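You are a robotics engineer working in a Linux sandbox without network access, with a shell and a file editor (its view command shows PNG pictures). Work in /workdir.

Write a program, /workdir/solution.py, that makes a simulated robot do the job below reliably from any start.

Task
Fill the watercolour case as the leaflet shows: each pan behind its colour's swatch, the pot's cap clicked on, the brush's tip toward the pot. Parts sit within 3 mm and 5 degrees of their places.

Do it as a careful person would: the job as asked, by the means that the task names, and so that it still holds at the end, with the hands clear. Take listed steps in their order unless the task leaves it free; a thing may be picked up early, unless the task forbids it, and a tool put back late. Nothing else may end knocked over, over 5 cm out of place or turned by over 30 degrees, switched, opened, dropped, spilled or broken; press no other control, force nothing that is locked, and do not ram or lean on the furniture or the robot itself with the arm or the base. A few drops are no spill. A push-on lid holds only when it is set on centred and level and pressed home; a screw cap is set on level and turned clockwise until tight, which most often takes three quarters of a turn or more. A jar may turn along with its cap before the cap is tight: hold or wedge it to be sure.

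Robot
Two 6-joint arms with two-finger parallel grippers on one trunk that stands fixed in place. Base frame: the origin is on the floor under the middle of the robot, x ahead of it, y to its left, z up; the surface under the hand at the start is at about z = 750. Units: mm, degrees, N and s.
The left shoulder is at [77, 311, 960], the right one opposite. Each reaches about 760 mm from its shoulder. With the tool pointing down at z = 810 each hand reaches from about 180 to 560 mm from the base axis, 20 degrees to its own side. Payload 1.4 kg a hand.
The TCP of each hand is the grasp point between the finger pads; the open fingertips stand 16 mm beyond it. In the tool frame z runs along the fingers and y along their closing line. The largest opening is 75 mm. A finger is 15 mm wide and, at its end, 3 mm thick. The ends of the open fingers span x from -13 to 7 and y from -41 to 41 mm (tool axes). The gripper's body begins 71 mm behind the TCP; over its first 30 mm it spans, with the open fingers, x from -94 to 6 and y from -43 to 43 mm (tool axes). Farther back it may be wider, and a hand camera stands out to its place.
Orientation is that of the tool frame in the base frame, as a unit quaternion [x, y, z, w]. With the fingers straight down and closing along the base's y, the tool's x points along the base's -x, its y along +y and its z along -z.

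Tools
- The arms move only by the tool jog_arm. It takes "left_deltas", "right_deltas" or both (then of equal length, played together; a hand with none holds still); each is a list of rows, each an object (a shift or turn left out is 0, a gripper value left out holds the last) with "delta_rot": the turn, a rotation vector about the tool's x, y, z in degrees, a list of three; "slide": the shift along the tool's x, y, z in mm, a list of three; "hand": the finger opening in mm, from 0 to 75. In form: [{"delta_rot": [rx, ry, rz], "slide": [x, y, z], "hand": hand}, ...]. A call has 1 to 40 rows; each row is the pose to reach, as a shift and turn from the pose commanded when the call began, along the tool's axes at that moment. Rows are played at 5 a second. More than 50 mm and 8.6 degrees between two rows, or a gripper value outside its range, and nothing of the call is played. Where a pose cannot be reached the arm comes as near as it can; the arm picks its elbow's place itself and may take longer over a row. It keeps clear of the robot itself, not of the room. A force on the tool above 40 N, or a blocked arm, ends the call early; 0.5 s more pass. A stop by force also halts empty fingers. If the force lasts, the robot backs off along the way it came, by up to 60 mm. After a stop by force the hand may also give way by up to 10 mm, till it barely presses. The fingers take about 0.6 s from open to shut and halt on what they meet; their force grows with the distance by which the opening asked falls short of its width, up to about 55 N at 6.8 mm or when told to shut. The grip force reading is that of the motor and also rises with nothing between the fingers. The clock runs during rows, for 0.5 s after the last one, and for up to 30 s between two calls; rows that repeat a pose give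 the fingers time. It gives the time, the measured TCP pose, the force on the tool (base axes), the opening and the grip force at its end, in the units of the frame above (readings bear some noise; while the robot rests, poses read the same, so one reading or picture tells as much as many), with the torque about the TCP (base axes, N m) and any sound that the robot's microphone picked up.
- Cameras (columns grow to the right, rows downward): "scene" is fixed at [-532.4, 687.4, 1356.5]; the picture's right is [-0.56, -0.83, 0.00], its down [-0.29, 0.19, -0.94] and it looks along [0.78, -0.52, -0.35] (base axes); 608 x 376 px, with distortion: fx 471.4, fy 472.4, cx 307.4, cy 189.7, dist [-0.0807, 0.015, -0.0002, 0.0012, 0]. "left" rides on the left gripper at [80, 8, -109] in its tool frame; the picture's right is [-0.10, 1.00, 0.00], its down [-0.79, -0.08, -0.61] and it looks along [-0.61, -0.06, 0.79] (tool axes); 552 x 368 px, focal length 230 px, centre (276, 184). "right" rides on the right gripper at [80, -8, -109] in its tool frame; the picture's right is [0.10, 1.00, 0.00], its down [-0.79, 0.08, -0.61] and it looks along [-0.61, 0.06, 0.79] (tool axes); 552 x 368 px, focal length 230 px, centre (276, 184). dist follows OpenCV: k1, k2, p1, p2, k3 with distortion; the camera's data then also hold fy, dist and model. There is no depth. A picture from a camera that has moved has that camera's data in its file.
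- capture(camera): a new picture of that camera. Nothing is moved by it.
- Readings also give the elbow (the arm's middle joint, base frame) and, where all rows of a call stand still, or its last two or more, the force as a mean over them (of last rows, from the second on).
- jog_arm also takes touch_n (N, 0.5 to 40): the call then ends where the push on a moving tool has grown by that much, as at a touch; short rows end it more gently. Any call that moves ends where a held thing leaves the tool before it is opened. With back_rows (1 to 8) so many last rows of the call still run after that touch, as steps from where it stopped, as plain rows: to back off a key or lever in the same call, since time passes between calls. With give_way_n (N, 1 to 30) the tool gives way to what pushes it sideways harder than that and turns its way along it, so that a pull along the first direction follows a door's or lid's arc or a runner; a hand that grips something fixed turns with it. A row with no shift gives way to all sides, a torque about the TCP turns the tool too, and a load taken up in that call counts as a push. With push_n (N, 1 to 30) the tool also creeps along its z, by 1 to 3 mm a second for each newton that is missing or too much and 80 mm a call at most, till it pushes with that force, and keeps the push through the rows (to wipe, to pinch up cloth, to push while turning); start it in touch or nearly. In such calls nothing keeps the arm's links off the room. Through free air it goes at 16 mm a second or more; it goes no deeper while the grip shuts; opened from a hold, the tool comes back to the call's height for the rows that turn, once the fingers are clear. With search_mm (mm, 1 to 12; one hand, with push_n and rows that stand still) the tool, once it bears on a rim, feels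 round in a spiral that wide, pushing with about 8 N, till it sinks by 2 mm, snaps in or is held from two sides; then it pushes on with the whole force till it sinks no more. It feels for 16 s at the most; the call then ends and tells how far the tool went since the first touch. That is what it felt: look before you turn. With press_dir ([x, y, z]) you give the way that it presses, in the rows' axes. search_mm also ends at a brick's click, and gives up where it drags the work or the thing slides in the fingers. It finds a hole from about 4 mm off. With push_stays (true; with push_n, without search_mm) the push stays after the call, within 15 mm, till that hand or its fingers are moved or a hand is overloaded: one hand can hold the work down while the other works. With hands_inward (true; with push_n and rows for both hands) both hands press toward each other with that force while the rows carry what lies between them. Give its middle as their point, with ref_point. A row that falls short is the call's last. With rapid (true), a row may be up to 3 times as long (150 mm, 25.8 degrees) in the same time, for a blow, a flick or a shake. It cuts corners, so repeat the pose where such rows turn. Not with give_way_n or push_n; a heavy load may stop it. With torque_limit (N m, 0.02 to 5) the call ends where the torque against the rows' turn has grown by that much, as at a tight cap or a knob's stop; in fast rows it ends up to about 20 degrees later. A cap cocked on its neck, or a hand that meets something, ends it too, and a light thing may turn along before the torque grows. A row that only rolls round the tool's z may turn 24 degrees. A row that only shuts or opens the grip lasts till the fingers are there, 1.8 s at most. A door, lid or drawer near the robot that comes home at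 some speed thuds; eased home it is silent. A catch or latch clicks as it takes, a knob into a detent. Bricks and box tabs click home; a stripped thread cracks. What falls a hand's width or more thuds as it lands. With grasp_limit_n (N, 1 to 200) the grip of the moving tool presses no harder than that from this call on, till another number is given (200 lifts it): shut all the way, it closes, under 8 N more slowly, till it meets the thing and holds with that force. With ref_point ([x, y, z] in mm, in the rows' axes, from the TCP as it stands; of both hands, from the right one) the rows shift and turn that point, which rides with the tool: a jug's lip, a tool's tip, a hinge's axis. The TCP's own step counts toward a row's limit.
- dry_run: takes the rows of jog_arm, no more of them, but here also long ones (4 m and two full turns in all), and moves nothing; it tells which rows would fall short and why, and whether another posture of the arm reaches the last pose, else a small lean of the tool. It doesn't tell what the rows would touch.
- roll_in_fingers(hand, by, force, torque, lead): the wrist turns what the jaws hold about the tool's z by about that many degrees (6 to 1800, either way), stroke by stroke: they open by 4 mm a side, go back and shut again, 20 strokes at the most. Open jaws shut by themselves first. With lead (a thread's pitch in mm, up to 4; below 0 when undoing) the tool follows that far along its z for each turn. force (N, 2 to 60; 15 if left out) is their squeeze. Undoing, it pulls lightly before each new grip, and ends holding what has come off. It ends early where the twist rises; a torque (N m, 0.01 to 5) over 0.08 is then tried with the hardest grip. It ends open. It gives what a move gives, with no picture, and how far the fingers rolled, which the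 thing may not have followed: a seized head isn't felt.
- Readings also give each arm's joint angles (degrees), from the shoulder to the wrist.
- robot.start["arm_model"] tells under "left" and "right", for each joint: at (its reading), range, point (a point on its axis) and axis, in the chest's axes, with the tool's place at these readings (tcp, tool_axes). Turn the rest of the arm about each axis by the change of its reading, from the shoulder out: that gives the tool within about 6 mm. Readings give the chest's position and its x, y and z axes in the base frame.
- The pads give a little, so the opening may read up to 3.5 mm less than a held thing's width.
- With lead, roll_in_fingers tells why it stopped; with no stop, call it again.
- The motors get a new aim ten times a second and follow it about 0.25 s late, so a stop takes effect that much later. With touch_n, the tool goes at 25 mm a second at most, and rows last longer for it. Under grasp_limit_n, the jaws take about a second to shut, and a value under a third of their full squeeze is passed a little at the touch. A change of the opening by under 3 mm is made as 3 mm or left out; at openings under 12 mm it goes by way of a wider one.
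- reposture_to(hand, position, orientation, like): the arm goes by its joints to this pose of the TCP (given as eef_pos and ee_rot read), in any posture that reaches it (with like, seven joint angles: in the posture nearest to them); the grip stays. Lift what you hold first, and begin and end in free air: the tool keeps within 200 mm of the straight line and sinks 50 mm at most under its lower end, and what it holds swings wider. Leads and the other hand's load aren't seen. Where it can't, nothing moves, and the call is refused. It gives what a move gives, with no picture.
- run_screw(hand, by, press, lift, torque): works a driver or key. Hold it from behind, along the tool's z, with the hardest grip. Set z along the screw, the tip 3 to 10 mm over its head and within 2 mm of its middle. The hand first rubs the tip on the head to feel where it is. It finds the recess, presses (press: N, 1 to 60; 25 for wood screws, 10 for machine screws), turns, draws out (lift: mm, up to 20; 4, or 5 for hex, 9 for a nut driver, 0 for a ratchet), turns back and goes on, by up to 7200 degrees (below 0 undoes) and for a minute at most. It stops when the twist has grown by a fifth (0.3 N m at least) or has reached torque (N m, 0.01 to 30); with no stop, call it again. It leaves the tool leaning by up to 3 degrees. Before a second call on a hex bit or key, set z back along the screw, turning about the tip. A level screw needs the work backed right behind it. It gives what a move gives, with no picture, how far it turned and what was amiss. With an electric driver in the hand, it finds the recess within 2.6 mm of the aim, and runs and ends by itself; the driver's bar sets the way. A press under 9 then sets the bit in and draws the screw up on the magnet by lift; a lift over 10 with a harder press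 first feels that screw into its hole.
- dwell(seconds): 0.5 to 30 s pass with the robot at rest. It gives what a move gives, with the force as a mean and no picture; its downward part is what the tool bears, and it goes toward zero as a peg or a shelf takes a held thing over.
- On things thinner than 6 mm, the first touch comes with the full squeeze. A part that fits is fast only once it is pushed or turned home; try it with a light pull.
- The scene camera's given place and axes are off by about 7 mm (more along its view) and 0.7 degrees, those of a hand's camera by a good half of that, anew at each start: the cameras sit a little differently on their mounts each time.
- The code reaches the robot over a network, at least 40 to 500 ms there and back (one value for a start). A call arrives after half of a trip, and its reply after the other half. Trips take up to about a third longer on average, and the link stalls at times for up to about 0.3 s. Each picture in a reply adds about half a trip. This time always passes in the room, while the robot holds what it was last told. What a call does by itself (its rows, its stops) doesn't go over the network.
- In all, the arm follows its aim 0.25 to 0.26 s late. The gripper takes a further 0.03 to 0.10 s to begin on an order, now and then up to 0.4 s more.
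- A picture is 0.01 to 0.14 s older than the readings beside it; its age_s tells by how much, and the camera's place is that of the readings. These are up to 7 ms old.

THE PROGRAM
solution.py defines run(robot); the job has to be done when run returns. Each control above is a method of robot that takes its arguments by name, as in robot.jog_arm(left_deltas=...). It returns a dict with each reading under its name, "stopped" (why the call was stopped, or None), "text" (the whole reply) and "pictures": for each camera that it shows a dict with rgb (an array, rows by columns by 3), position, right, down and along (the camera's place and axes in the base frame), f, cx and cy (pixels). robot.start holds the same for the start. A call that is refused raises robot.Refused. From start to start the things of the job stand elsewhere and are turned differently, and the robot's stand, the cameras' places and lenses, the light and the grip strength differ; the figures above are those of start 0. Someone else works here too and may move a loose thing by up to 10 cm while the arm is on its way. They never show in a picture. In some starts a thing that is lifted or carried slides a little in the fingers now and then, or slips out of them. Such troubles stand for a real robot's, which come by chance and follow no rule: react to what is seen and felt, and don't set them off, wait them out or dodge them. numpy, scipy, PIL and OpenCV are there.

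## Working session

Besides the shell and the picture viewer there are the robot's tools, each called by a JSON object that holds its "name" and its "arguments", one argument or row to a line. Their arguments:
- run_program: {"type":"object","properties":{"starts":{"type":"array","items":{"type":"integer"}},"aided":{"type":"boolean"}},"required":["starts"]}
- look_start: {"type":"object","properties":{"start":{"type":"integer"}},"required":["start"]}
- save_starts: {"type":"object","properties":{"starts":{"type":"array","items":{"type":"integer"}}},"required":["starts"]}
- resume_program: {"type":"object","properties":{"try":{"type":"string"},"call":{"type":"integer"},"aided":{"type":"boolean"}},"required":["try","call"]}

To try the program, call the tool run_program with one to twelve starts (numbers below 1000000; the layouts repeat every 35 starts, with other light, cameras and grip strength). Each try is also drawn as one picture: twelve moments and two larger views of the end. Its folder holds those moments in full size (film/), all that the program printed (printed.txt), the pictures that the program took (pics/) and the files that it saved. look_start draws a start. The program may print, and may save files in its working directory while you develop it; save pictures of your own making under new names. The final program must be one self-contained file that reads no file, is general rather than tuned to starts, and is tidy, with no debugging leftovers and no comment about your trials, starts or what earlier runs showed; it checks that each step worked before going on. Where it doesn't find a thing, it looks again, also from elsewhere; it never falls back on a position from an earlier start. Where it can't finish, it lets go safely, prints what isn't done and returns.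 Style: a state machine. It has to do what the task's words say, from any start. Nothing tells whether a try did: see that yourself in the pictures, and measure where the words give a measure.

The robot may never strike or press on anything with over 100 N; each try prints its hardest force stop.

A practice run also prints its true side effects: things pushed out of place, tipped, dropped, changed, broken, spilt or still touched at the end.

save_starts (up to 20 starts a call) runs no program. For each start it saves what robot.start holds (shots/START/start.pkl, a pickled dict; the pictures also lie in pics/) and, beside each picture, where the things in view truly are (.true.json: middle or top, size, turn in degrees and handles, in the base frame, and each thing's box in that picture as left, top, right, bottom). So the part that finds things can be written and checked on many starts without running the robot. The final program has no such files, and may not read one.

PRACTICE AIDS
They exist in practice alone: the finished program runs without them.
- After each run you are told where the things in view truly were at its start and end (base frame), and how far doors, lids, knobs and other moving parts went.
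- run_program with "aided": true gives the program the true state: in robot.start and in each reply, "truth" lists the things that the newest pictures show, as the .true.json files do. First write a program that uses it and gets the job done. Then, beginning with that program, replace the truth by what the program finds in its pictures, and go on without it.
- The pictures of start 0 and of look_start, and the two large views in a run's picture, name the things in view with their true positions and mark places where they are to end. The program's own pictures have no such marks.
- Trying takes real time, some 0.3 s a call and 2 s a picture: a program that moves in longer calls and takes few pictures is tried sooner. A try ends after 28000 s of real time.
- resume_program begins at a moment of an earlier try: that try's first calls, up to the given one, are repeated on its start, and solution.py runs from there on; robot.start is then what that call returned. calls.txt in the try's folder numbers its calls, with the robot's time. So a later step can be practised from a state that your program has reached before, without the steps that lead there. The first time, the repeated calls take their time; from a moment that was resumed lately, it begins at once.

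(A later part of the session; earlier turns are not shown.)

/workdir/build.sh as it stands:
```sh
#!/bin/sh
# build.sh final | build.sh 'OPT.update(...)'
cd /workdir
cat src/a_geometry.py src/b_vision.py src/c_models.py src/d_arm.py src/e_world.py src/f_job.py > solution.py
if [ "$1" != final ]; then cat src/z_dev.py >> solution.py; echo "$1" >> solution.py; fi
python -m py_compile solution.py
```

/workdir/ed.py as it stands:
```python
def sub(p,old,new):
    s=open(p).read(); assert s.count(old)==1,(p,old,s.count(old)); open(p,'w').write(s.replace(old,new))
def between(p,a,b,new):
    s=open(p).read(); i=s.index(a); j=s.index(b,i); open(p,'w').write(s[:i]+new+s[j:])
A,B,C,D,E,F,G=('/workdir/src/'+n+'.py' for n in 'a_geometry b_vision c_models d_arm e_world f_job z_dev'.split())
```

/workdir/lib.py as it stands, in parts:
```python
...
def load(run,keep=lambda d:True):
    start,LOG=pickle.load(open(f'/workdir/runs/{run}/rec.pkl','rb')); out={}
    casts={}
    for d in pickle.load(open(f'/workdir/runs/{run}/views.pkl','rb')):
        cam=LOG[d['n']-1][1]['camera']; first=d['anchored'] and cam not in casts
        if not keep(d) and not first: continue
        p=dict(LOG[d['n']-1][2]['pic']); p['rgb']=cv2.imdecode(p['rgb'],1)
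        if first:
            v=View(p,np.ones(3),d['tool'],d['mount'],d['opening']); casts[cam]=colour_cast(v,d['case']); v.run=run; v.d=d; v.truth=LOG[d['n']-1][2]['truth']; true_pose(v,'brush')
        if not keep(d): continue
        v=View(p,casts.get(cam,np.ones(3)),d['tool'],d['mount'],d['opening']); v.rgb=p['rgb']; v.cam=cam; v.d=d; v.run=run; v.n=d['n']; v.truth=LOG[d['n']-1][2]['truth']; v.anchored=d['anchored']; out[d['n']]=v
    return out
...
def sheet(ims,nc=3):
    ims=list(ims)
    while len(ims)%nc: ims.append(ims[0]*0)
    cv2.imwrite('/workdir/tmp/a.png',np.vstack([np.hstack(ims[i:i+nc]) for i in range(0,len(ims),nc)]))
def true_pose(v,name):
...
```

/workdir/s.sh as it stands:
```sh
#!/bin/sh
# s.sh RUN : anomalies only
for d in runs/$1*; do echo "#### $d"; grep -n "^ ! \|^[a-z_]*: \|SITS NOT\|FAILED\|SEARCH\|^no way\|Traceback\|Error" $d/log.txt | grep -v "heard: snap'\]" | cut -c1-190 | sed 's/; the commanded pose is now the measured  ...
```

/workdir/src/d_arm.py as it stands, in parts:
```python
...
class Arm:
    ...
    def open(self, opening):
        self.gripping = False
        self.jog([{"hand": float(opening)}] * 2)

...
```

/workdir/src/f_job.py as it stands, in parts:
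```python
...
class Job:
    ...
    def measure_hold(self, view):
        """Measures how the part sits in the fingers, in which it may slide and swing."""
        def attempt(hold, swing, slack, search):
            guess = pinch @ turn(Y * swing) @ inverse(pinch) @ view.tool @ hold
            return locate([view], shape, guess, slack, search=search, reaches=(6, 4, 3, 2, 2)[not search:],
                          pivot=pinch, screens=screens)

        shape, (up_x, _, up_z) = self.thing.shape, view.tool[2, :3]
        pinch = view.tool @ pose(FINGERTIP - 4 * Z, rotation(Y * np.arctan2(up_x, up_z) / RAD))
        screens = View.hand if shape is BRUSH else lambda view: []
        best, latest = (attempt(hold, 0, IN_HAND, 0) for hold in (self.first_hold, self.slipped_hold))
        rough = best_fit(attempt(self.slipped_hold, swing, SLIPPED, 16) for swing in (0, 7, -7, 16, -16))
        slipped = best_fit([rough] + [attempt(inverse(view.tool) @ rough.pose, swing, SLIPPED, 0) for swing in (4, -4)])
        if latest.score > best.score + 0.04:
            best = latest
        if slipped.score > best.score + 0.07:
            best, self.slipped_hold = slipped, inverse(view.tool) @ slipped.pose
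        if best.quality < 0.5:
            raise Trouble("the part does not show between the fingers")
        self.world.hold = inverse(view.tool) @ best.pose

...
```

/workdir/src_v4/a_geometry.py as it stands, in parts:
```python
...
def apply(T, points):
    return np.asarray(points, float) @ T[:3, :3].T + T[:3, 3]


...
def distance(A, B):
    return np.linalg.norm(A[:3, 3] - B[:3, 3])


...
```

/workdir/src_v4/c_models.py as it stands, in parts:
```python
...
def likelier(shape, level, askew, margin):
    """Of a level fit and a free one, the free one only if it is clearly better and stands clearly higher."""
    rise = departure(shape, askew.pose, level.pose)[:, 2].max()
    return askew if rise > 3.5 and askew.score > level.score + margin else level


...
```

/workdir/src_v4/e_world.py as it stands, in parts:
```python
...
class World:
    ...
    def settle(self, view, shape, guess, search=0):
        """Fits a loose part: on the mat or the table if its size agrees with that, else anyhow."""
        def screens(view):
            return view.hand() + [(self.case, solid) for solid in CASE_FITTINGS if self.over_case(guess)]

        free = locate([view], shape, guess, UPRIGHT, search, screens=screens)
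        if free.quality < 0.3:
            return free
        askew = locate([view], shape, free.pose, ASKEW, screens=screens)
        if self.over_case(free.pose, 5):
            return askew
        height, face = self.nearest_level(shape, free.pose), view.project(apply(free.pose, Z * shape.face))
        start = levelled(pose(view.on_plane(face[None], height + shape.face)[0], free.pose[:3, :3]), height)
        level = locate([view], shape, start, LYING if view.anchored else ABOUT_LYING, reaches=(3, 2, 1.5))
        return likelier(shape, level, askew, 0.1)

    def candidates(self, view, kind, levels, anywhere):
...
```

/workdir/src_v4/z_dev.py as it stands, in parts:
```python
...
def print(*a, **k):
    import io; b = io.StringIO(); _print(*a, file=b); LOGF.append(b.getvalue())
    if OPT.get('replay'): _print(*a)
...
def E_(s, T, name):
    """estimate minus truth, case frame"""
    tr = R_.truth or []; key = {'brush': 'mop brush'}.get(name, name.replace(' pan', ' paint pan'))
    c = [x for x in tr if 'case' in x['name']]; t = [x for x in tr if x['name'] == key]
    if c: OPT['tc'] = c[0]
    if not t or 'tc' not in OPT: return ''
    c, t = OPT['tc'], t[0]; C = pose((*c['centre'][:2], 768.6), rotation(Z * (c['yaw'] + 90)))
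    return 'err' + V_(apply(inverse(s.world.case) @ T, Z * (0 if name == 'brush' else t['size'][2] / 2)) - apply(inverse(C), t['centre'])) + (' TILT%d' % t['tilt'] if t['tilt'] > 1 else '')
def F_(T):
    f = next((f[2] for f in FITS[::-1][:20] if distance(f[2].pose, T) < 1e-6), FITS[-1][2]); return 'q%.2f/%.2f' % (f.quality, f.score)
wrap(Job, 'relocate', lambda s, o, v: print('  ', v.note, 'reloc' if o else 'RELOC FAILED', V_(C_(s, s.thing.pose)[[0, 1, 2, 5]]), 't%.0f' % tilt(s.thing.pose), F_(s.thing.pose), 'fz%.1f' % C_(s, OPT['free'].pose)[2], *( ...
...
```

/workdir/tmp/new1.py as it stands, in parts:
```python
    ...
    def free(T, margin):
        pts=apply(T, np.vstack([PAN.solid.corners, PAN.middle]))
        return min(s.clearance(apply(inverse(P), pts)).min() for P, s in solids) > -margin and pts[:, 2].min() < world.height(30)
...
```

```bash
cd /workdir && python - <<'E'
from ed import *
sub(E,"""        return likelier(shape, level, askew, 0.1)
""","""        if free.quality > level.quality + 0.3 and distance(free.pose, level.pose) < 4:
            level = free
        return likelier(shape, level, askew, 0.1)
""")
sub(F,"        if best.quality < 0.5:\n","        if best.quality < (0.4 if isinstance(shape, Round) else 0.5):\n")
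sub(G,"f = next((f[2] for f in FITS[::-1][:20] if","f = next((f[2] for f in FITS[::-1][:90] if")
sub(G,"key = {'brush': 'mop brush'}.get(name, name.replace(' pan', ' paint pan'))\n    c =","key = {'brush': 'mop brush'}.get(name, name.replace(' pan', ' paint pan'))\n    c =")
E
./build.sh pass
```

```text
(no output)
```

{"name": "run_program", "arguments": {
  "starts": [151,158,162,165,167,171,173,177],
  "aided": true
}}

```text
start 151: the program ran to its end; ended at 776 s after 478 calls; force stops 0; side effects: none; picture: runs/030_start151/film.png
truly, at the start (base frame, mm): yellow paint pan middle [520.0, -245.0, 769.0], turned -93.0 degrees; beige paint pan middle [452.0, 222.0, 769.0], turned 178.0 degrees; orange paint pan middle [440.0, -379.0, 769.0], turned -87.0 degrees; red paint pan middle [520.0, 279.0, 769.0], turned -83.0 degrees; pink paint pan middle [440.0, 145.0, 769.0], turned -100.0 degrees; purple paint pan middle [539.0, -330.0, 769.0], turned -179.0 degrees; blue paint pan middle [520.0, 212.0, 769.0], turned -94.0 degrees; teal paint pan middle [520.0, -379.0, 769.0], turned -92.0 degrees; green paint pan middle [440.0, -245.0, 769.0], turned -88.0 degrees; brown paint pan middle [520.0, 145.0, 769.0], turned -84.0 degrees; grey paint pan middle [440.0, -312.0, 769.0], turned -98.0 degrees; black paint pan middle [440.0, 279.0, 769.0], turned -99.0 degrees; water pot middle [610.0, -265.0, 782.0], turned -90.0 degrees; mop brush middle [620.0, 207.0, 778.0], turned 54.0 degrees; pot cap middle [610.0, -350.0, 767.0], turned -90.0 degrees; watercolour case middle [520.0, -50.0, 775.0], turned -90.0 degrees
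truly, at the end (base frame, mm): yellow paint pan middle [544.0, 63.0, 777.0], turned -90.0 degrees; beige paint pan middle [545.0, 31.0, 777.0], turned -90.0 degrees; orange paint pan middle [545.0, -1.0, 777.0], turned -90.0 degrees; red paint pan middle [544.0, -33.0, 777.0], turned -90.0 degrees; pink paint pan middle [544.0, -65.0, 777.0], turned 90.0 degrees; purple paint pan middle [544.0, -98.0, 777.0], turned 90.0 degrees; blue paint pan middle [475.0, 63.0, 777.0], turned -90.0 degrees; teal paint pan middle [474.0, 31.0, 777.0], turned -90.0 degrees; green paint pan middle [474.0, -1.0, 777.0], turned -90.0 degrees; brown paint pan middle [474.0, -33.0, 777.0], turned -90.0 degrees; grey paint pan middle [474.0, -65.0, 777.0], turned -90.0 degrees; black paint pan middle [474.0, -98.0, 777.0], turned -90.0 degrees; water pot middle [546.0, -151.0, 790.0], turned -100.0 degrees; mop brush middle [590.0, -57.0, 786.0], turned 0.0 degrees; pot cap middle [546.0, -151.0, 811.0], turned -89.0 degrees; blue t-shirt middle [392.0, 741.0, 760.0], its own corners (two of the hem, then the upper outer ends) [[192.0, 892.0, 752.0], [215.0, 580.0, 752.0], [505.0, 529.0, 754.0], [489.0, 914.0, 751.0]], the middle of its top edge [500.0, 741.0, 752.0], 56% lying open
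The case is filled.
calls 478 pics 191 cpu 91 troubles 0

start 158: the program ran to its end; ended at 696 s after 456 calls; force stops 0; side effects: none; picture: runs/030_start158/film.png
truly, at the start (base frame, mm): yellow paint pan middle [520.0, -345.0, 769.0], turned -93.0 degrees; beige paint pan middle [440.0, 112.0, 769.0], turned -89.0 degrees; orange paint pan middle [440.0, -479.0, 769.0], turned -87.0 degrees; red paint pan middle [520.0, 179.0, 769.0], turned -83.0 degrees; pink paint pan middle [440.0, 45.0, 769.0], turned -100.0 degrees; purple paint pan middle [520.0, -412.0, 769.0], turned -82.0 degrees; blue paint pan middle [519.0, 102.0, 769.0], turned -28.0 degrees; teal paint pan middle [520.0, -479.0, 769.0], turned -92.0 degrees; green paint pan middle [440.0, -345.0, 769.0], turned -88.0 degrees; brown paint pan middle [520.0, 45.0, 769.0], turned -84.0 degrees; grey paint pan middle [427.0, -423.0, 769.0], turned 6.0 degrees; black paint pan middle [427.0, 160.0, 769.0], turned 102.0 degrees; water pot middle [610.0, -365.0, 782.0], turned -90.0 degrees; mop brush middle [620.0, 107.0, 778.0], turned 54.0 degrees; pot cap middle [610.0, -450.0, 767.0], turned -90.0 degrees; blue t-shirt middle [392.0, 641.0, 760.0], its own corners (two of the hem, then the upper outer ends) [[192.0, 792.0, 752.0], [215.0, 480.0, 752.0], [504.0, 429.0, 754.0], [489.0, 814.0, 751.0]], the middle of its top edge [500.0, 642.0, 752.0], 56% lying open
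truly, at the end (base frame, mm): yellow paint pan middle [544.0, -37.0, 777.0], turned -90.0 degrees; beige paint pan middle [544.0, -69.0, 777.0], turned -90.0 degrees; orange paint pan middle [544.0, -101.0, 777.0], turned -90.0 degrees; red paint pan middle [544.0, -133.0, 777.0], turned -90.0 degrees; pink paint pan middle [544.0, -165.0, 777.0], turned -90.0 degrees; purple paint pan middle [544.0, -197.0, 777.0], turned -90.0 degrees; blue paint pan middle [474.0, -37.0, 777.0], turned -90.0 degrees; teal paint pan middle [474.0, -69.0, 777.0], turned -90.0 degrees; green paint pan middle [474.0, -101.0, 777.0], turned -90.0 degrees; brown paint pan middle [474.0, -133.0, 777.0], turned -90.0 degrees; grey paint pan middle [474.0, -165.0, 777.0], turned 90.0 degrees; black paint pan middle [474.0, -197.0, 777.0], turned 90.0 degrees; water pot middle [546.0, -251.0, 790.0], turned -99.0 degrees; mop brush middle [590.0, -156.0, 786.0], turned 0.0 degrees; pot cap middle [546.0, -251.0, 811.0], turned -55.0 degrees; watercolour case middle [520.0, -150.0, 775.0], turned -90.0 degrees
The case is filled.
calls 456 pics 189 cpu 97 troubles 0

start 162: the program ran to its end; ended at 913 s after 566 calls; force stops 0; side effects: none; picture: runs/030_start162/film.png
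truly, at the start (base frame, mm): yellow paint pan middle [570.0, -245.0, 769.0], turned -93.0 degrees; beige paint pan middle [490.0, 212.0, 769.0], turned -89.0 degrees; orange paint pan middle [488.0, -364.0, 769.0], turned -55.0 degrees; red paint pan middle [570.0, 279.0, 769.0], turned -83.0 degrees; pink paint pan middle [490.0, 145.0, 769.0], turned -100.0 degrees; purple paint pan middle [570.0, -312.0, 769.0], turned -82.0 degrees; blue paint pan middle [575.0, 224.0, 769.0], turned -116.0 degrees; teal paint pan middle [570.0, -379.0, 769.0], turned -92.0 degrees; green paint pan middle [497.0, -225.0, 769.0], turned -81.0 degrees; brown paint pan middle [570.0, 145.0, 769.0], turned -84.0 degrees; grey paint pan middle [490.0, -312.0, 769.0], turned -98.0 degrees; black paint pan middle [490.0, 279.0, 769.0], turned -99.0 degrees; water pot middle [660.0, -265.0, 782.0], turned -90.0 degrees; mop brush middle [670.0, 207.0, 778.0], turned 53.0 degrees; pot cap middle [660.0, -350.0, 767.0], turned -90.0 degrees; blue t-shirt middle [442.0, 741.0, 760.0], its own corners (two of the hem, then the upper outer ends) [[242.0, 892.0, 752.0], [265.0, 580.0, 752.0], [555.0, 529.0, 754.0], [539.0, 914.0, 751.0]], the middle of its top edge [550.0, 741.0, 752.0], 56% lying open
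truly, at the end (base frame, mm): yellow paint pan middle [594.0, 63.0, 777.0], turned -90.0 degrees; beige paint pan middle [595.0, 31.0, 777.0], turned -90.0 degrees; orange paint pan middle [595.0, -1.0, 777.0], turned -90.0 degrees; red paint pan middle [595.0, -33.0, 777.0], turned -90.0 degrees; pink paint pan middle [595.0, -65.0, 777.0], turned -90.0 degrees; purple paint pan middle [594.0, -98.0, 777.0], turned -90.0 degrees; blue paint pan middle [525.0, 63.0, 777.0], turned -90.0 degrees; teal paint pan middle [525.0, 31.0, 777.0], turned -90.0 degrees; green paint pan middle [525.0, -1.0, 777.0], turned -90.0 degrees; brown paint pan middle [525.0, -33.0, 777.0], turned -90.0 degrees; grey paint pan middle [524.0, -65.0, 777.0], turned -90.0 degrees; black paint pan middle [524.0, -98.0, 777.0], turned -90.0 degrees; water pot middle [596.0, -151.0, 790.0], turned -99.0 degrees; mop brush middle [640.0, -58.0, 786.0], turned 0.0 degrees; pot cap middle [596.0, -151.0, 811.0], turned -37.0 degrees; blue t-shirt middle [442.0, 741.0, 760.0], its own corners (two of the hem, then the upper outer ends) [[242.0, 892.0, 752.0], [265.0, 580.0, 752.0], [555.0, 529.0, 754.0], [539.0, 914.0, 751.0]], the middle of its top edge [550.0, 741.0, 752.0], 56% lying open
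The case is filled.
calls 566 pics 224 cpu 117 troubles 0

start 165: the program ran to its end; ended at 992 s after 543 calls; force stops 0; side effects: none; picture: runs/030_start165/film.png
truly, at the start (base frame, mm): yellow paint pan middle [570.0, -195.0, 769.0], turned -93.0 degrees; beige paint pan middle [490.0, 262.0, 769.0], turned -89.0 degrees; orange paint pan middle [490.0, -329.0, 769.0], turned -87.0 degrees; red paint pan middle [570.0, 329.0, 769.0], turned -83.0 degrees; pink paint pan middle [490.0, 195.0, 769.0], turned -100.0 degrees; purple paint pan middle [555.0, -247.0, 769.0], turned -155.0 degrees; blue paint pan middle [570.0, 262.0, 769.0], turned -94.0 degrees; teal paint pan middle [570.0, -329.0, 769.0], turned -92.0 degrees; green paint pan middle [490.0, -195.0, 769.0], turned -88.0 degrees; brown paint pan middle [570.0, 195.0, 769.0], turned -84.0 degrees; grey paint pan middle [490.0, -262.0, 769.0], turned -98.0 degrees; black paint pan middle [490.0, 329.0, 769.0], turned -99.0 degrees; water pot middle [673.0, -198.0, 782.0], turned 135.0 degrees; mop brush middle [670.0, 257.0, 778.0], turned 55.0 degrees; pot cap middle [660.0, -300.0, 767.0], turned -90.0 degrees; blue t-shirt middle [442.0, 791.0, 760.0], its own corners (two of the hem, then the upper outer ends) [[242.0, 942.0, 752.0], [265.0, 630.0, 752.0], [555.0, 579.0, 754.0], [539.0, 964.0, 751.0]], the middle of its top edge [550.0, 791.0, 752.0], 56% lying open
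truly, at the end (base frame, mm): yellow paint pan middle [595.0, 113.0, 777.0], turned -90.0 degrees; beige paint pan middle [595.0, 81.0, 777.0], turned -90.0 degrees; orange paint pan middle [595.0, 49.0, 777.0], turned -90.0 degrees; red paint pan middle [595.0, 17.0, 777.0], turned -90.0 degrees; pink paint pan middle [595.0, -15.0, 777.0], turned -90.0 degrees; purple paint pan middle [594.0, -47.0, 777.0], turned -90.0 degrees; blue paint pan middle [525.0, 113.0, 777.0], turned -90.0 degrees; teal paint pan middle [525.0, 81.0, 777.0], turned -90.0 degrees; green paint pan middle [525.0, 49.0, 777.0], turned -90.0 degrees; brown paint pan middle [525.0, 17.0, 777.0], turned -90.0 degrees; grey paint pan middle [525.0, -15.0, 777.0], turned -90.0 degrees; black paint pan middle [524.0, -47.0, 777.0], turned -90.0 degrees; water pot middle [597.0, -101.0, 790.0], turned 151.0 degrees; mop brush middle [640.0, -9.0, 786.0], turned 0.0 degrees; pot cap middle [597.0, -101.0, 811.0], turned -69.0 degrees
The case is filled.
calls 543 pics 210 cpu 142 troubles 0

start 167: the program ran to its end; ended at 1152 s after 618 calls; force stops 0; side effects: none; picture: runs/030_start167/film.png
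truly, at the start (base frame, mm): yellow paint pan middle [570.0, -295.0, 769.0], turned -93.0 degrees; beige paint pan middle [490.0, 162.0, 769.0], turned -89.0 degrees; orange paint pan middle [502.0, -435.0, 769.0], turned -81.0 degrees; red paint pan middle [553.0, 233.0, 769.0], turned 135.0 degrees; pink paint pan middle [490.0, 95.0, 769.0], turned -100.0 degrees; purple paint pan middle [570.0, -362.0, 769.0], turned -82.0 degrees; blue paint pan middle [558.0, 157.0, 769.0], turned -17.0 degrees; teal paint pan middle [570.0, -429.0, 769.0], turned -92.0 degrees; green paint pan middle [490.0, -295.0, 769.0], turned -88.0 degrees; brown paint pan middle [570.0, 95.0, 769.0], turned -84.0 degrees; grey paint pan middle [490.0, -362.0, 769.0], turned -98.0 degrees; black paint pan middle [490.0, 229.0, 769.0], turned -99.0 degrees; water pot middle [660.0, -315.0, 782.0], turned -90.0 degrees; mop brush middle [670.0, 157.0, 778.0], turned 54.0 degrees; pot cap middle [660.0, -400.0, 767.0], turned -90.0 degrees; blue t-shirt middle [442.0, 691.0, 760.0], its own corners (two of the hem, then the upper outer ends) [[242.0, 842.0, 752.0], [265.0, 530.0, 752.0], [555.0, 479.0, 754.0], [539.0, 864.0, 751.0]], the middle of its top edge [550.0, 691.0, 752.0], 56% lying open
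truly, at the end (base frame, mm): yellow paint pan middle [594.0, 13.0, 777.0], turned -90.0 degrees; beige paint pan middle [594.0, -19.0, 777.0], turned -90.0 degrees; orange paint pan middle [595.0, -51.0, 777.0], turned -90.0 degrees; red paint pan middle [595.0, -83.0, 777.0], turned 90.0 degrees; pink paint pan middle [594.0, -115.0, 777.0], turned -90.0 degrees; purple paint pan middle [594.0, -147.0, 777.0], turned -90.0 degrees; blue paint pan middle [525.0, 13.0, 777.0], turned -90.0 degrees; teal paint pan middle [525.0, -19.0, 777.0], turned -90.0 degrees; green paint pan middle [525.0, -51.0, 777.0], turned -90.0 degrees; brown paint pan middle [525.0, -83.0, 777.0], turned -90.0 degrees; grey paint pan middle [524.0, -115.0, 777.0], turned -90.0 degrees; black paint pan middle [524.0, -147.0, 777.0], turned -90.0 degrees; water pot middle [597.0, -201.0, 790.0], turned -94.0 degrees; mop brush middle [640.0, -107.0, 786.0], turned 0.0 degrees; pot cap middle [597.0, -201.0, 811.0], turned -22.0 degrees; blue t-shirt middle [442.0, 691.0, 760.0], its own corners (two of the hem, then the upper outer ends) [[242.0, 842.0, 752.0], [265.0, 530.0, 752.0], [555.0, 479.0, 754.0], [539.0, 864.0, 751.0]], the middle of its top edge [550.0, 691.0, 752.0], 56% lying open
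The case is filled.
calls 618 pics 248 cpu 150 troubles 0

start 171: the program ran to its end; ended at 895 s after 566 calls; force stops 0; side effects: none; picture: runs/030_start171/film.png
truly, at the start (base frame, mm): yellow paint pan middle [520.0, -145.0, 769.0], turned -93.0 degrees; beige paint pan middle [441.0, 299.0, 769.0], turned -159.0 degrees; orange paint pan middle [459.0, -280.0, 769.0], turned -82.0 degrees; red paint pan middle [524.0, 365.0, 769.0], turned -162.0 degrees; pink paint pan middle [440.0, 245.0, 769.0], turned -100.0 degrees; purple paint pan middle [520.0, -212.0, 769.0], turned -82.0 degrees; blue paint pan middle [520.0, 312.0, 769.0], turned -94.0 degrees; teal paint pan middle [520.0, -279.0, 769.0], turned -92.0 degrees; green paint pan middle [456.0, -127.0, 769.0], turned 44.0 degrees; brown paint pan middle [520.0, 245.0, 769.0], turned -84.0 degrees; grey paint pan middle [440.0, -212.0, 769.0], turned -98.0 degrees; black paint pan middle [440.0, 379.0, 769.0], turned -99.0 degrees; water pot middle [603.0, -150.0, 782.0], turned 78.0 degrees; mop brush middle [620.0, 307.0, 778.0], turned 54.0 degrees; pot cap middle [610.0, -250.0, 767.0], turned -90.0 degrees; watercolour case middle [520.0, 50.0, 775.0], turned -90.0 degrees
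truly, at the end (base frame, mm): yellow paint pan middle [544.0, 163.0, 777.0], turned -90.0 degrees; beige paint pan middle [544.0, 130.0, 777.0], turned 90.0 degrees; orange paint pan middle [544.0, 99.0, 777.0], turned -90.0 degrees; red paint pan middle [544.0, 67.0, 777.0], turned 90.0 degrees; pink paint pan middle [544.0, 35.0, 777.0], turned -90.0 degrees; purple paint pan middle [544.0, 2.0, 777.0], turned -90.0 degrees; blue paint pan middle [474.0, 163.0, 777.0], turned -90.0 degrees; teal paint pan middle [474.0, 131.0, 777.0], turned -90.0 degrees; green paint pan middle [474.0, 99.0, 777.0], turned 90.0 degrees; brown paint pan middle [474.0, 67.0, 777.0], turned -91.0 degrees; grey paint pan middle [474.0, 35.0, 777.0], turned -90.0 degrees; black paint pan middle [474.0, 3.0, 777.0], turned -90.0 degrees; water pot middle [546.0, -51.0, 790.0], turned 68.0 degrees; mop brush middle [590.0, 41.0, 786.0], turned 0.0 degrees; pot cap middle [546.0, -51.0, 811.0], turned -62.0 degrees
The case is filled.
calls 566 pics 231 cpu 113 troubles 0

start 173: the program ran to its end; ended at 856 s after 451 calls; force stops 0; side effects: none; picture: runs/030_start173/film.png
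truly, at the start (base frame, mm): yellow paint pan middle [520.0, -345.0, 769.0], turned -93.0 degrees; beige paint pan middle [440.0, 112.0, 769.0], turned -89.0 degrees; orange paint pan middle [421.0, -474.0, 769.0], turned -19.0 degrees; red paint pan middle [515.0, 198.0, 769.0], turned -16.0 degrees; pink paint pan middle [432.0, 28.0, 769.0], turned 137.0 degrees; purple paint pan middle [520.0, -412.0, 769.0], turned -82.0 degrees; blue paint pan middle [520.0, 112.0, 769.0], turned -94.0 degrees; teal paint pan middle [521.0, -487.0, 769.0], turned 72.0 degrees; green paint pan middle [422.0, -340.0, 769.0], turned -172.0 degrees; brown paint pan middle [512.0, 29.0, 769.0], turned 150.0 degrees; grey paint pan middle [440.0, -412.0, 769.0], turned -98.0 degrees; black paint pan middle [440.0, 179.0, 769.0], turned -99.0 degrees; water pot middle [610.0, -365.0, 782.0], turned -90.0 degrees; mop brush middle [620.0, 107.0, 778.0], turned 53.0 degrees; pot cap middle [610.0, -450.0, 767.0], turned -90.0 degrees; blue t-shirt middle [392.0, 641.0, 760.0], its own corners (two of the hem, then the upper outer ends) [[192.0, 792.0, 752.0], [215.0, 480.0, 752.0], [505.0, 429.0, 754.0], [489.0, 814.0, 751.0]], the middle of its top edge [500.0, 641.0, 752.0], 56% lying open
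truly, at the end (base frame, mm): yellow paint pan middle [544.0, -37.0, 777.0], turned -90.0 degrees; beige paint pan middle [544.0, -69.0, 777.0], turned -90.0 degrees; orange paint pan middle [544.0, -101.0, 777.0], turned -90.0 degrees; red paint pan middle [544.0, -133.0, 777.0], turned -90.0 degrees; pink paint pan middle [544.0, -165.0, 777.0], turned 90.0 degrees; purple paint pan middle [544.0, -198.0, 777.0], turned -90.0 degrees; blue paint pan middle [474.0, -37.0, 777.0], turned -90.0 degrees; teal paint pan middle [474.0, -69.0, 777.0], turned 90.0 degrees; green paint pan middle [474.0, -101.0, 777.0], turned 90.0 degrees; brown paint pan middle [474.0, -133.0, 777.0], turned 90.0 degrees; grey paint pan middle [474.0, -165.0, 777.0], turned -90.0 degrees; black paint pan middle [474.0, -197.0, 777.0], turned -90.0 degrees; water pot middle [546.0, -252.0, 790.0], turned -83.0 degrees; mop brush middle [590.0, -159.0, 786.0], turned 180.0 degrees; pot cap middle [546.0, -252.0, 811.0], turned -51.0 degrees; blue t-shirt middle [392.0, 641.0, 760.0], its own corners (two of the hem, then the upper outer ends) [[192.0, 792.0, 752.0], [215.0, 480.0, 752.0], [505.0, 429.0, 754.0], [489.0, 814.0, 751.0]], the middle of its top edge [500.0, 641.0, 752.0], 56% lying open
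The case is filled.
calls 451 pics 181 cpu 101 troubles 0

start 177: the program ran to its end; ended at 1017 s after 493 calls; force stops 0; side effects: none; picture: runs/030_start177/film.png
truly, at the start (base frame, mm): yellow paint pan middle [520.0, -345.0, 769.0], turned -93.0 degrees; beige paint pan middle [440.0, 112.0, 769.0], turned -89.0 degrees; orange paint pan middle [440.0, -479.0, 769.0], turned -87.0 degrees; red paint pan middle [505.0, 169.0, 769.0], turned 160.0 degrees; pink paint pan middle [440.0, 45.0, 769.0], turned -100.0 degrees; purple paint pan middle [520.0, -412.0, 769.0], turned -82.0 degrees; blue paint pan middle [520.0, 112.0, 769.0], turned -94.0 degrees; teal paint pan middle [520.0, -479.0, 769.0], turned -92.0 degrees; green paint pan middle [428.0, -332.0, 769.0], turned 105.0 degrees; brown paint pan middle [520.0, 45.0, 769.0], turned -84.0 degrees; grey paint pan middle [427.0, -395.0, 769.0], turned 59.0 degrees; black paint pan middle [440.0, 179.0, 769.0], turned -99.0 degrees; water pot middle [610.0, -365.0, 782.0], turned -90.0 degrees; mop brush middle [620.0, 107.0, 778.0], turned 54.0 degrees; pot cap middle [610.0, -450.0, 767.0], turned -90.0 degrees; watercolour case middle [520.0, -150.0, 775.0], turned -90.0 degrees
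truly, at the end (base frame, mm): yellow paint pan middle [544.0, -37.0, 777.0], turned -90.0 degrees; beige paint pan middle [544.0, -69.0, 777.0], turned -90.0 degrees; orange paint pan middle [544.0, -101.0, 777.0], turned -90.0 degrees; red paint pan middle [544.0, -133.0, 777.0], turned 90.0 degrees; pink paint pan middle [544.0, -165.0, 777.0], turned -90.0 degrees; purple paint pan middle [544.0, -197.0, 777.0], turned -90.0 degrees; blue paint pan middle [474.0, -37.0, 777.0], turned -90.0 degrees; teal paint pan middle [474.0, -69.0, 777.0], turned -90.0 degrees; green paint pan middle [474.0, -101.0, 777.0], turned 90.0 degrees; brown paint pan middle [474.0, -133.0, 777.0], turned -90.0 degrees; grey paint pan middle [474.0, -165.0, 777.0], turned 90.0 degrees; black paint pan middle [474.0, -198.0, 777.0], turned -90.0 degrees; water pot middle [546.0, -251.0, 790.0], turned -103.0 degrees; mop brush middle [590.0, -158.0, 786.0], turned 0.0 degrees; pot cap middle [546.0, -251.0, 811.0], turned -83.0 degrees; watercolour case middle [520.0, -150.0, 775.0], turned -90.0 degrees
The case is filled.
calls 493 pics 203 cpu 174 troubles 0
```

```bash
cd /workdir && ./s.sh 030 | cut -c1-150; cat > tmp/last.py <<'E'
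# last.py RUNPREFIX [starts]: the last picture of each try
import sys,glob,pickle,cv2,numpy as np
ims=[]
for d in sorted(glob.glob('/workdir/runs/'+sys.argv[1]+'*')):
    if sys.argv[2:] and d.split('start')[1] not in sys.argv[2:]: continue
    f=sorted(glob.glob(d+'/pics/*.png'),key=lambda p:int(p.split('/')[-1].split('_')[0]))[-1]
    im=cv2.imread(f)[0:330,30:520].copy(); cv2.putText(im,d.split('_')[-1],(5,20),0,0.6,(0,0,255),2); ims.append(im)
while len(ims)%3: ims.append(ims[0]*0)
cv2.imwrite('/workdir/tmp/a.png',np.vstack([np.hstack(ims[i:i+3]) for i in range(0,len(ims),3)]))
E
ls runs/030_start173/pics | tail -3; python tmp/last.py 030 173 177 167
```

```text
#### runs/030_start151
#### runs/030_start158
#### runs/030_start162
121:   #206 none q0.69 s0.24 RELOC FAILED [-160.7 50.8 -18.7 0.8] t0 q1.00/0.89 fz-17.5 miss [0.3 0.0 44.4] err[75.3 -55.2 -0.1]
#### runs/030_start165
131: ! #215 t=357.6 ['stopped in row 5 (right hand): the held thing left the tool']
132:put: stopped in row 5 (right hand): the held thing left the tool
134:== SEARCH purple pan #217 t 360.4
136: ! searched purple pan [-3 -210 -9 0 0 143] true ([567.0, -210.0, 769.0], -127.0, 0) err[0.1 -0.4 0.0]
236: ! #391 t=659.9 ['stopped in row 7 (right hand): the held thing left the tool']
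237:put: stopped in row 7 (right hand): the held thing left the tool
239:== SEARCH water pot #393 t 662.9
242: ! searched water pot [66 -166 13 69 71 -69] true ([637.0, -188.0, 781.0], 180.0, 90) err[-0.3 0.3 -0.1] TILT90
250:pick: something is in the fingers' way
252:== SEARCH water pot #410 t 707.9
255: ! searched water pot [78 -166 14 70 70 -68] true ([650.0, -188.0, 781.0], 0.0, 90) err[-1.5 0.4 0.9] TILT90
264:== SEARCH water pot #435 t 770.7
266: ! searched water pot [-157 -10 -9 0 0 168] true ([419.0, -7.0, 771.0], 140.0, 0) err[-5.9 -3.3 10.5]
272:   #446 A4.7 q0.82 s0.26 RELOC FAILED [-153.4 -7.5 -16.9 168.0] t1 q0.97/0.71 fz-15.7 miss [-2.8 -2.9 1.9] err[-2.5 -0.4 2.2]
273:pick: the part has gone
275:== SEARCH water pot #447 t 796.3
277: ! searched water pot [-151 -8 -19 0 0 4] true ([419.0, -7.0, 771.0], 140.0, 0) err[-0.4 -0.9 0.5]
#### runs/030_start167
213:   #367 A2.1 q0.94 s0.25 RELOC FAILED [-80.0 -263.0 -8.6 172.2] t0 q0.00/0.00 fz-8.6 miss [-0.1 -0.4 46.9] err[-38.0 85.0 0.0]
260: ! #450 t=796.0 ['stopped in row 6 (right hand): the held thing left the tool']
261:pick: stopped in row 6 (right hand): the held thing left the tool
265:   #454 A1.4 q0.99 s0.14 RELOC FAILED [-11.9 -149.8 -8.6 153.7] t0 q0.12/0.13 fz-8.5 miss [-1.2 -1.9 43.5] err[-96.9 65.2 -0.5]
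266:== SEARCH water pot #454 t 806.5
268: ! searched water pot [85 -215 -9 0 0 124] true ([655.0, -315.0, 782.0], -87.0, 0) err[-0.2 -0.1 -0.5]
325:put: the part does not show between the fingers
337:   #580 A1.9 q0.94 s0.54 SITS NOT brush [-3.5 2.2 0.1 0.0 0.1 -2.0] q0.83/0.51 seated 0.54 askew 0.49 err[2.2 0.0 -1.9] TILT93
338:   #582 A1.4 q0.90 s0.37 SITS NOT brush [-3.8 -0.2 2.3 0.0 2.8 0.1] q0.83/0.54 seated 0.52 askew 0.24 err[-0.2 0.3 0.3] TILT93
#### runs/030_start171
126: ! case shifted [ 21.38 -12.25   0.     0.     0.     0.23]
128: ! case shifted [-42.07  25.36   0.     0.     0.     0.2 ]
130:put: out of reach
132: ! case shifted [ 19.57 -14.47   0.     0.     0.    -0.52]
138:put: out of reach
156:put: out of reach
160:put: out of reach
209:   #337 none q0.93 s0.07 RELOC FAILED [0.5 -326.8 -8.6 177.8] t0 q0.00/0.00 fz-8.6 miss [-3.2 -0.5 47.0] err[-3.5 -97.8 0.0]
#### runs/030_start173
252:   #416 A1.3 q0.91 s0.49 SITS NOT brush [1.1 -0.3 3.7 0.0 -2.2 -0.2] q0.96/0.56 seated 0.54 askew 0.54 err[-0.3 0.4 1.7] TILT88
253:   #418 A1.0 q0.93 s0.29 SITS NOT brush [1.1 0.3 2.2 0.0 -2.7 -1.1] q0.90/0.53 seated 0.21 askew 0.52 err[0.3 0.4 0.2] TILT88
266:   #441 A0.4 q0.92 s0.51 SITS NOT brush [-0.2 -1.1 2.6 0.0 -1.0 -0.8] q0.91/0.56 seated 0.56 askew 0.44 err[-1.1 0.7 2.6] TILT90
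#### runs/030_start177
263:   #436 none q0.00 s0.00 RELOC FAILED [101.2 271.0 -0.4 -90.0] t0 q0.85/0.34 fz-0.8 miss [-1.1 0.8 0.6] err[1.2 14.0 -9.8] TILT90
264:pick: the part has gone
266:== SEARCH brush #438 t 867.6
268: ! searched brush [100 256 9 0 0 -90] true ([620.0, 107.0, 778.0], 8.0, 90) err[0.3 -0.9 0.0] TILT90
280:put: the part does not show between the fingers
498_right.png
502_left.json
502_left.png
```

View /workdir/tmp/a.png

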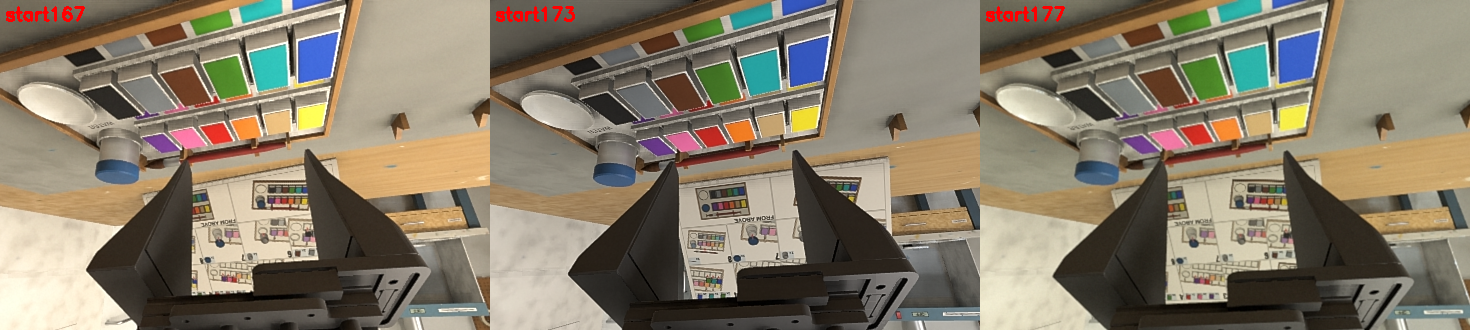

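```bash
cd /workdir && sed -n 118,166p runs/030_start171/log.txt | cut -c1-165
```

```text
   #191 A0.7 q0.78 s0.32 reloc [-80.1 195.5 -8.6 170.0] t0 q1.00/0.81 fz-8.6 miss [0.6 0.9 18.9] err[-0.1 0.5 0.0]
   #193 A0.4 q0.85 s0.30 reloc [-80.5 195.8 -8.3 170.4] t0 q0.86/0.76 fz-7.9 miss [-0.2 0.8 -1.7] err[-0.6 0.8 0.3]
   #195 A0.5 q0.83 s0.30 reloc [-80.7 195.9 -8.2 170.5] t0 q0.88/0.76 fz-7.8 miss [-0.7 0.9 -1.5] err[-0.7 0.9 0.4]
   #197 A1.0 q0.83 s0.31 hold [0.7 -0.8 0.0] q0.93/0.74 w 26.2 err[-0.2 0.9 -1.0]
== PUT pink pan #198 t 305.4
   #200 A1.4 q0.94 s0.55 hold [0.9 -1.0 -0.2] q0.91/0.75 at [0.3 0.4 29.2 0.0 0.4 -0.3] err[-0.7 0.3 -0.2]
   #202 A1.0 q0.92 s0.51 hold [0.7 -0.9 -0.1] q0.91/0.78 at [-0.9 1.9 4.4 0.0 0.3 0.0] err[-1.0 -0.3 0.0]
   #204 A0.9 q0.93 s0.51 SLIP [-1.4 -2.9 6.1] q0.95/0.81 at [2.9 0.1 12.5 -0.7 -6.4 0.3] err[-0.2 0.2 2.1]
 ! case shifted [ 21.38 -12.25   0.     0.     0.     0.23]
   #206 A24.7 q0.93 s0.50 hold [0.3 -1.3 2.1] q0.88/0.75 at [-1.3 0.3 0.0 -0.3 0.7 0.2] err[-1.2 0.1 0.6]
 ! case shifted [-42.07  25.36   0.     0.     0.     0.2 ]
   #208 A41.6 q0.94 s0.52 hold [-0.1 -1.1 2.1] q0.89/0.73 at [0.0 -0.6 31.8 -1.9 -1.4 0.6] err[-0.2 -0.5 0.3] TILT2
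put: out of reach
== RECOVER pink pan #208 t 318.7
 ! case shifted [ 19.57 -14.47   0.     0.     0.    -0.52]
   #211 A0.8 q0.95 s0.84
== PUT pink pan #211 t 324.7
   #213 A2.4 q0.93 s0.55 hold [-0.2 -1.1 2.3] q0.92/0.77 at [-3.1 -1.3 30.3 -0.4 -0.4 -0.6] err[-0.2 0.4 -0.1]
   #215 A2.5 q0.93 s0.51 hold [-0.1 -1.1 2.3] q0.88/0.77 at [-2.5 -0.7 5.2 0.2 0.2 -0.5] err[-0.5 0.0 -0.2]
   #217 A0.9 q0.90 s0.51 hold [-1.6 -2.9 7.5] q0.95/0.82 at [1.1 -0.9 10.7 -0.5 -5.4 -0.3] err[0.2 0.0 2.3]
put: out of reach
== RECOVER pink pan #217 t 332.7
== SET_ASIDE pink pan #218 t 335.0
   #225 none q0.56 s0.18 reloc [-159.2 -30.4 -18.7 -2.6] t1 q1.00/0.87 fz-16.2 err[-0.3 -2.4 -0.1]
== PLAN pink pan left cost 3.9 pitch 18 open 41  cpu 0.4
== PICK pink pan #225 t 346.2
   #227 none q0.56 s0.18 reloc [-159.2 -30.3 -18.5 -2.6] t1 q1.00/0.88 fz-18.2 miss [-0.3 0.0 45.2] err[-0.3 -2.3 0.1]
   #229 none q0.59 s0.17 reloc [-158.0 -29.1 -19.8 -2.4] t0 q1.00/0.86 fz-20.1 miss [0.0 1.7 18.8] err[0.9 -1.1 -1.2]
   #231 none q0.65 s0.13 reloc [-158.0 -28.8 -20.2 -2.3] t0 q0.93/0.77 fz-20.4 miss [0.5 -0.6 -0.1] err[1.0 -0.8 -1.6]
   #233 none q0.64 s0.14 hold [0.9 -0.1 -0.4] q1.00/0.71 w 26.2 err[0.1 -0.8 -1.6]
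== PUT pink pan #234 t 359.1
   #236 A2.5 q0.92 s0.53 hold [0.9 0.0 -0.7] q0.97/0.77 at [0.2 -3.1 29.5 0.1 0.0 -0.2] err[-0.7 -0.3 0.1]
   #238 A0.9 q0.92 s0.51 hold [1.0 -0.1 -0.7] q0.93/0.79 at [-2.3 0.6 4.4 0.0 0.6 -0.3] err[-0.3 0.3 0.0]
   #240 A0.8 q0.93 s0.52 hold [0.9 -0.2 -0.4] q0.97/0.71 at [2.0 -1.1 10.9 -0.2 -0.2 -0.1] err[0.0 -0.1 0.5]
   #242 A1.2 q0.93 s0.51 hold [1.1 -0.1 -0.8] q0.93/0.80 at [-1.8 1.6 5.2 0.0 0.8 -0.2] err[-0.8 0.3 -0.2]
   #244 A0.9 q0.91 s0.51 SLIP [-0.8 -1.8 4.7] q0.95/0.80 at [3.2 -0.4 12.6 -0.6 -5.3 0.0] err[0.3 -0.3 1.2]
   #246 A6.2 q0.90 s0.51 hold [1.3 -0.3 -0.6] q0.99/0.86 at [-4.3 1.4 6.5 -0.1 3.7 -0.1] err[-1.8 0.0 -0.9] TILT3
   #248 A6.6 q0.89 s0.49 hold [-1.2 -2.3 6.2] q0.84/0.76 at [8.2 -1.5 8.0 -1.2 -7.3 0.5] err[0.1 0.0 2.5]
put: out of reach
== RECOVER pink pan #248 t 375.3
   #251 A0.4 q0.95 s0.78
== PUT pink pan #251 t 380.6
put: out of reach
== RECOVER pink pan #251 t 380.6
== SET_ASIDE pink pan #252 t 382.9
   #259 none q0.57 s0.18 reloc [-160.6 -30.1 -18.7 0.4] t1 q1.00/0.87 fz-16.6 err[-0.7 -3.1 -0.1]
== PLAN pink pan left cost 3.9 pitch 18 open 41  cpu 0.5
== PICK pink pan #259 t 393.1
   #261 none q0.56 s0.18 reloc [-160.7 -30.0 -18.3 0.5] t1 q1.00/0.89 fz-18.0 miss [0.5 -0.9 46.0] err[-0.8 -3.0 0.3]
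```

```bash
cd /workdir && cat > tmp/j.py <<'E'
import pickle,sys,numpy as np
start,LOG=pickle.load(open('runs/%s/rec.pkl'%sys.argv[1],'rb'))
for i in range(int(sys.argv[2])-1,int(sys.argv[3])):
    k,a,o=LOG[i]
    if k!='jog': continue
    side='right' if 'right_deltas' in a else 'left'; rows=a[side+'_deltas']
    print(i+1,side[0],len(rows),np.round(rows[-1].get('slide',0),0),np.round(rows[-1].get('delta_rot',0),1),'->',o[side+'_eef_pos'],o[side+'_joint angles'],'F',o[side+'_force'],[l for l in o['text'].split('\n') if not l.startswith(('left','right','chest','clock'))])
E
python tmp/j.py 030_start171 199 218; python tmp/j.py 030_start171 235 249; grep -n "PLAN pink" runs/030_start171/log.txt; grep "err \[" runs/030_start171/log.txt
```

```text
199 l 19 [-140. -186.   54.] [-1.6  0.7 -9.9] -> [545.0, 27.5, 828.7] [29.5, 65.2, 0.0, 38.9, 56.1, 96.9, 25.1] F [-5.1, 2.9, -0.7] []
201 l 5 [ 8.  0. 20.] [-0.1 -0.4 -0.3] -> [542.6, 28.8, 804.8] [29.6, 64.8, 0.0, 45.1, 50.4, 97.3, 25.3] F [6.8, -3.7, -1.7] []
203 l 3 [-2. -1. -2.] [ 0.  0. -0.] -> [544.2, 27.0, 810.1] [29.7, 64.7, 0.0, 44.1, 51.0, 97.3, 25.4] F [-3.0, 2.0, -0.4] []
205 l 3 [ 0. -0.  4.] [ 0.5  4.4 -0.2] -> [563.8, 17.1, 824.8] [29.0, 73.4, 0.0, 24.0, 60.4, 95.4, 25.7] F [-3.2, 1.7, 14.3] []
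207 l 5 [ 14.   7. -10.] [ 0.  0. -0.] -> [527.9, 35.7, 810.6] [29.1, 64.2, 0.0, 44.4, 55.5, 95.4, 25.8] F [9.5, -5.0, -0.5] []
209 l 6 [-11.  -2. -28.] [ 0. -0.  0.] -> [532.0, 31.9, 844.0] [29.1, 64.6, 0.0, 36.1, 62.3, 94.9, 25.8] F [-6.9, 4.0, -0.8] []
210 l 10 [  31.   21. -100.] [ 2.   4.3 12.1] -> [474.7, 61.1, 926.8] [29.3, 48.5, 0.0, 47.1, 71.8, 91.9, 14.6] F [4.6, -2.9, 0.9] []
212 l 11 [-52. -14. 114.] [ -2.3  -6.5 -10.9] -> [542.5, 24.3, 830.0] [29.6, 68.5, 0.0, 32.0, 61.1, 96.0, 25.0] F [-5.1, 3.8, -0.7] []
214 l 5 [ 4.  2. 22.] [-0.6  0.5 -0.5] -> [544.9, 26.8, 805.0] [29.3, 70.8, 0.0, 32.9, 58.7, 96.2, 25.1] F [3.9, -2.1, 0.4] []
216 l 3 [-2.  1. -1.] [-0. -0.  0.] -> [547.9, 26.8, 808.3] [29.2, 71.6, 0.0, 30.6, 59.8, 96.2, 25.1] F [-6.8, 3.9, -0.2] []
218 l 5 [ -1.  -2. -30.] [ 0.  0. -0.] -> [539.0, 27.5, 835.6] [29.6, 67.9, 0.0, 31.7, 62.9, 96.3, 25.3] F [-1.4, 1.5, -0.8] []
235 l 17 [-175.   35.   60.] [-1.2 -0.9 -2.2] -> [544.8, 25.0, 830.2] [29.9, 64.5, 0.0, 40.1, 55.0, 97.7, 25.5] F [-7.1, 3.4, -0.9] []
237 l 5 [ 9.  4. 20.] [ 0.  -0.1 -0.2] -> [542.6, 29.5, 805.2] [29.6, 64.3, 0.0, 46.0, 49.8, 97.4, 25.2] F [4.8, -3.7, -0.7] []
239 l 3 [-3. -0. -2.] [-0. -0.  0.] -> [546.4, 28.5, 811.1] [29.5, 64.7, 0.0, 44.1, 50.8, 97.4, 25.2] F [-6.1, 3.2, 0.3] []
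241 l 3 [2. 1. 1.] [ 0. -0. -0.] -> [543.0, 30.0, 806.2] [29.5, 64.3, 0.0, 45.8, 50.0, 97.4, 25.2] F [5.4, -2.9, -0.5] []
243 l 3 [-2. -1. -1.] [ 0. -0. -0.] -> [545.9, 28.7, 811.2] [29.5, 64.5, 0.0, 44.5, 50.6, 97.4, 25.2] F [-4.5, 2.5, 0.0] []
245 l 3 [1. 0. 3.] [ 0.4  3.6 -0.1] -> [547.6, 27.2, 809.4] [28.9, 71.1, 0.0, 31.3, 59.6, 95.3, 25.2] F [-6.3, 3.3, 1.6] []
247 l 4 [-0. -1.  6.] [-0.5 -3.7  0.1] -> [549.7, 25.9, 805.8] [29.5, 65.6, 0.0, 43.6, 49.7, 97.5, 25.4] F [5.4, -3.4, 7.2] []
249 l 5 [-11.  -1. -28.] [ 0. -0. -0.] -> [547.9, 27.7, 832.2] [29.5, 65.1, 0.0, 38.5, 55.9, 97.5, 25.4] F [-5.6, 4.2, -0.5] []
115:== PLAN pink pan left cost 3.9 pitch 18 open 41  cpu 0.5
142:== PLAN pink pan left cost 3.9 pitch 18 open 41  cpu 0.4
164:== PLAN pink pan left cost 3.9 pitch 18 open 41  cpu 0.5
left err [ 4.06 -0.08  0.14  3.81  1.52  3.84 37.09  9.81  4.1 ] n 4 mount [ 2.03  1.11 -9.66  0.17  0.   -0.14]
right err [ -3.02   0.09  -1.88  -2.74   2.02   2.21 -34.55  10.72  -0.48] n 4 mount [-3.88  4.79  2.58 -0.   -0.05 -0.08]
```

```bash
cd /workdir && cat > tmp/t10.py <<'E'
import pickle,sys,glob,numpy as np
from scipy.spatial.transform import Rotation as R
D=[]
for d in sorted(glob.glob('runs/0[23][490]_*')):
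    try: start,LOG=pickle.load(open(d+'/rec.pkl','rb'))
    except Exception: continue
    last={}
    for i,(k,a,o) in enumerate(LOG):
        if k=='jog': last=o; continue
        s=a['camera']
        if not last: continue
        p=np.array(last[s+'_eef_pos'])+R.from_quat(last[s+'_ee_rot']).apply((80,8 if s=='left' else -8,-108.8))
        e=np.array(o['pic']['position'])-p; D.append((np.linalg.norm(e),last[s+'_joint angles'][3],d[5:],i+1,e.round(1)))
D.sort(key=lambda x:-x[0])
for x in D[:14]: print(x)
print(len(D),np.percentile([x[0] for x in D],[50,90,99]))
print(o.keys(),o['pic'].keys())
E
python tmp/t10.py; cat runs/030_start171/calls.txt | sed -n 203,209p; cat runs/030_start171/pics/$(ls runs/030_start171/pics | sed -n 101p) | head -c 400
```

```text
(np.float64(3.3558771145126483), 31.3, '030_start171', 246, array([-3. ,  1.1, -1. ]))
(np.float64(2.9787372772474625), 56.6, '030_start177', 217, array([-2.6, -0.5, -1.4]))
(np.float64(2.9655197655816363), 57.0, '029_start145', 89, array([-1.8, -2.3, -0.7]))
(np.float64(2.868475188734869), 69.2, '030_start165', 317, array([-2.1, -1.6, -1.2]))
(np.float64(2.7064823078949796), 58.0, '029_start157', 470, array([-1.9,  1.2, -1.5]))
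(np.float64(2.681716333291405), 27.9, '029_start151', 436, array([-1.7,  0.4, -2. ]))
(np.float64(2.6539252652917344), 61.7, '030_start158', 417, array([ 1.4,  2.1, -0.8]))
(np.float64(2.5603565951048455), 51.0, '030_start173', 112, array([-1.1,  0.8, -2.2]))
(np.float64(2.545617608484278), 45.7, '030_start165', 94, array([-2.1, -1.1, -1. ]))
(np.float64(2.5432341511282206), 50.5, '030_start158', 438, array([ 0.7,  2.3, -0.9]))
(np.float64(2.5400853060776614), 53.0, '024_start106', 504, array([-1.3, -1.5, -1.6]))
(np.float64(2.5333242957440394), 45.6, '024_start130', 100, array([-0.9, -2.3, -0.5]))
(np.float64(2.5298783210109614), 106.1, '030_start171', 233, array([-2.5,  0.2, -0.4]))
(np.float64(2.5228115134075697), 54.8, '030_start177', 213, array([-2.2, -0.8, -0.9]))
4756 [1.09169322 1.93764821 2.32130013]
203 314.1 s jog_arm
204 314.3 s capture
205 316.0 s jog_arm
206 316.2 s capture
207 318.7 s jog_arm
208 318.9 s capture
209 322.0 s jog_arm
{"position": [438.1, 143.4, 889.6], "right": [0.1551, 0.9879, -0.0052], "down": [0.5977, -0.0897, 0.7967], "along": [0.7865, -0.1267, -0.6044], "f": 229.9, "cx": 276.0, "cy": 184.0, "age_s": 0.024}Traceback (most recent call last):
  File "/workdir/tmp/t10.py", line 17, in <module>
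    print(o.keys(),o['pic'].keys())
                   ~^^^^^^^
KeyError: 'pic'
```

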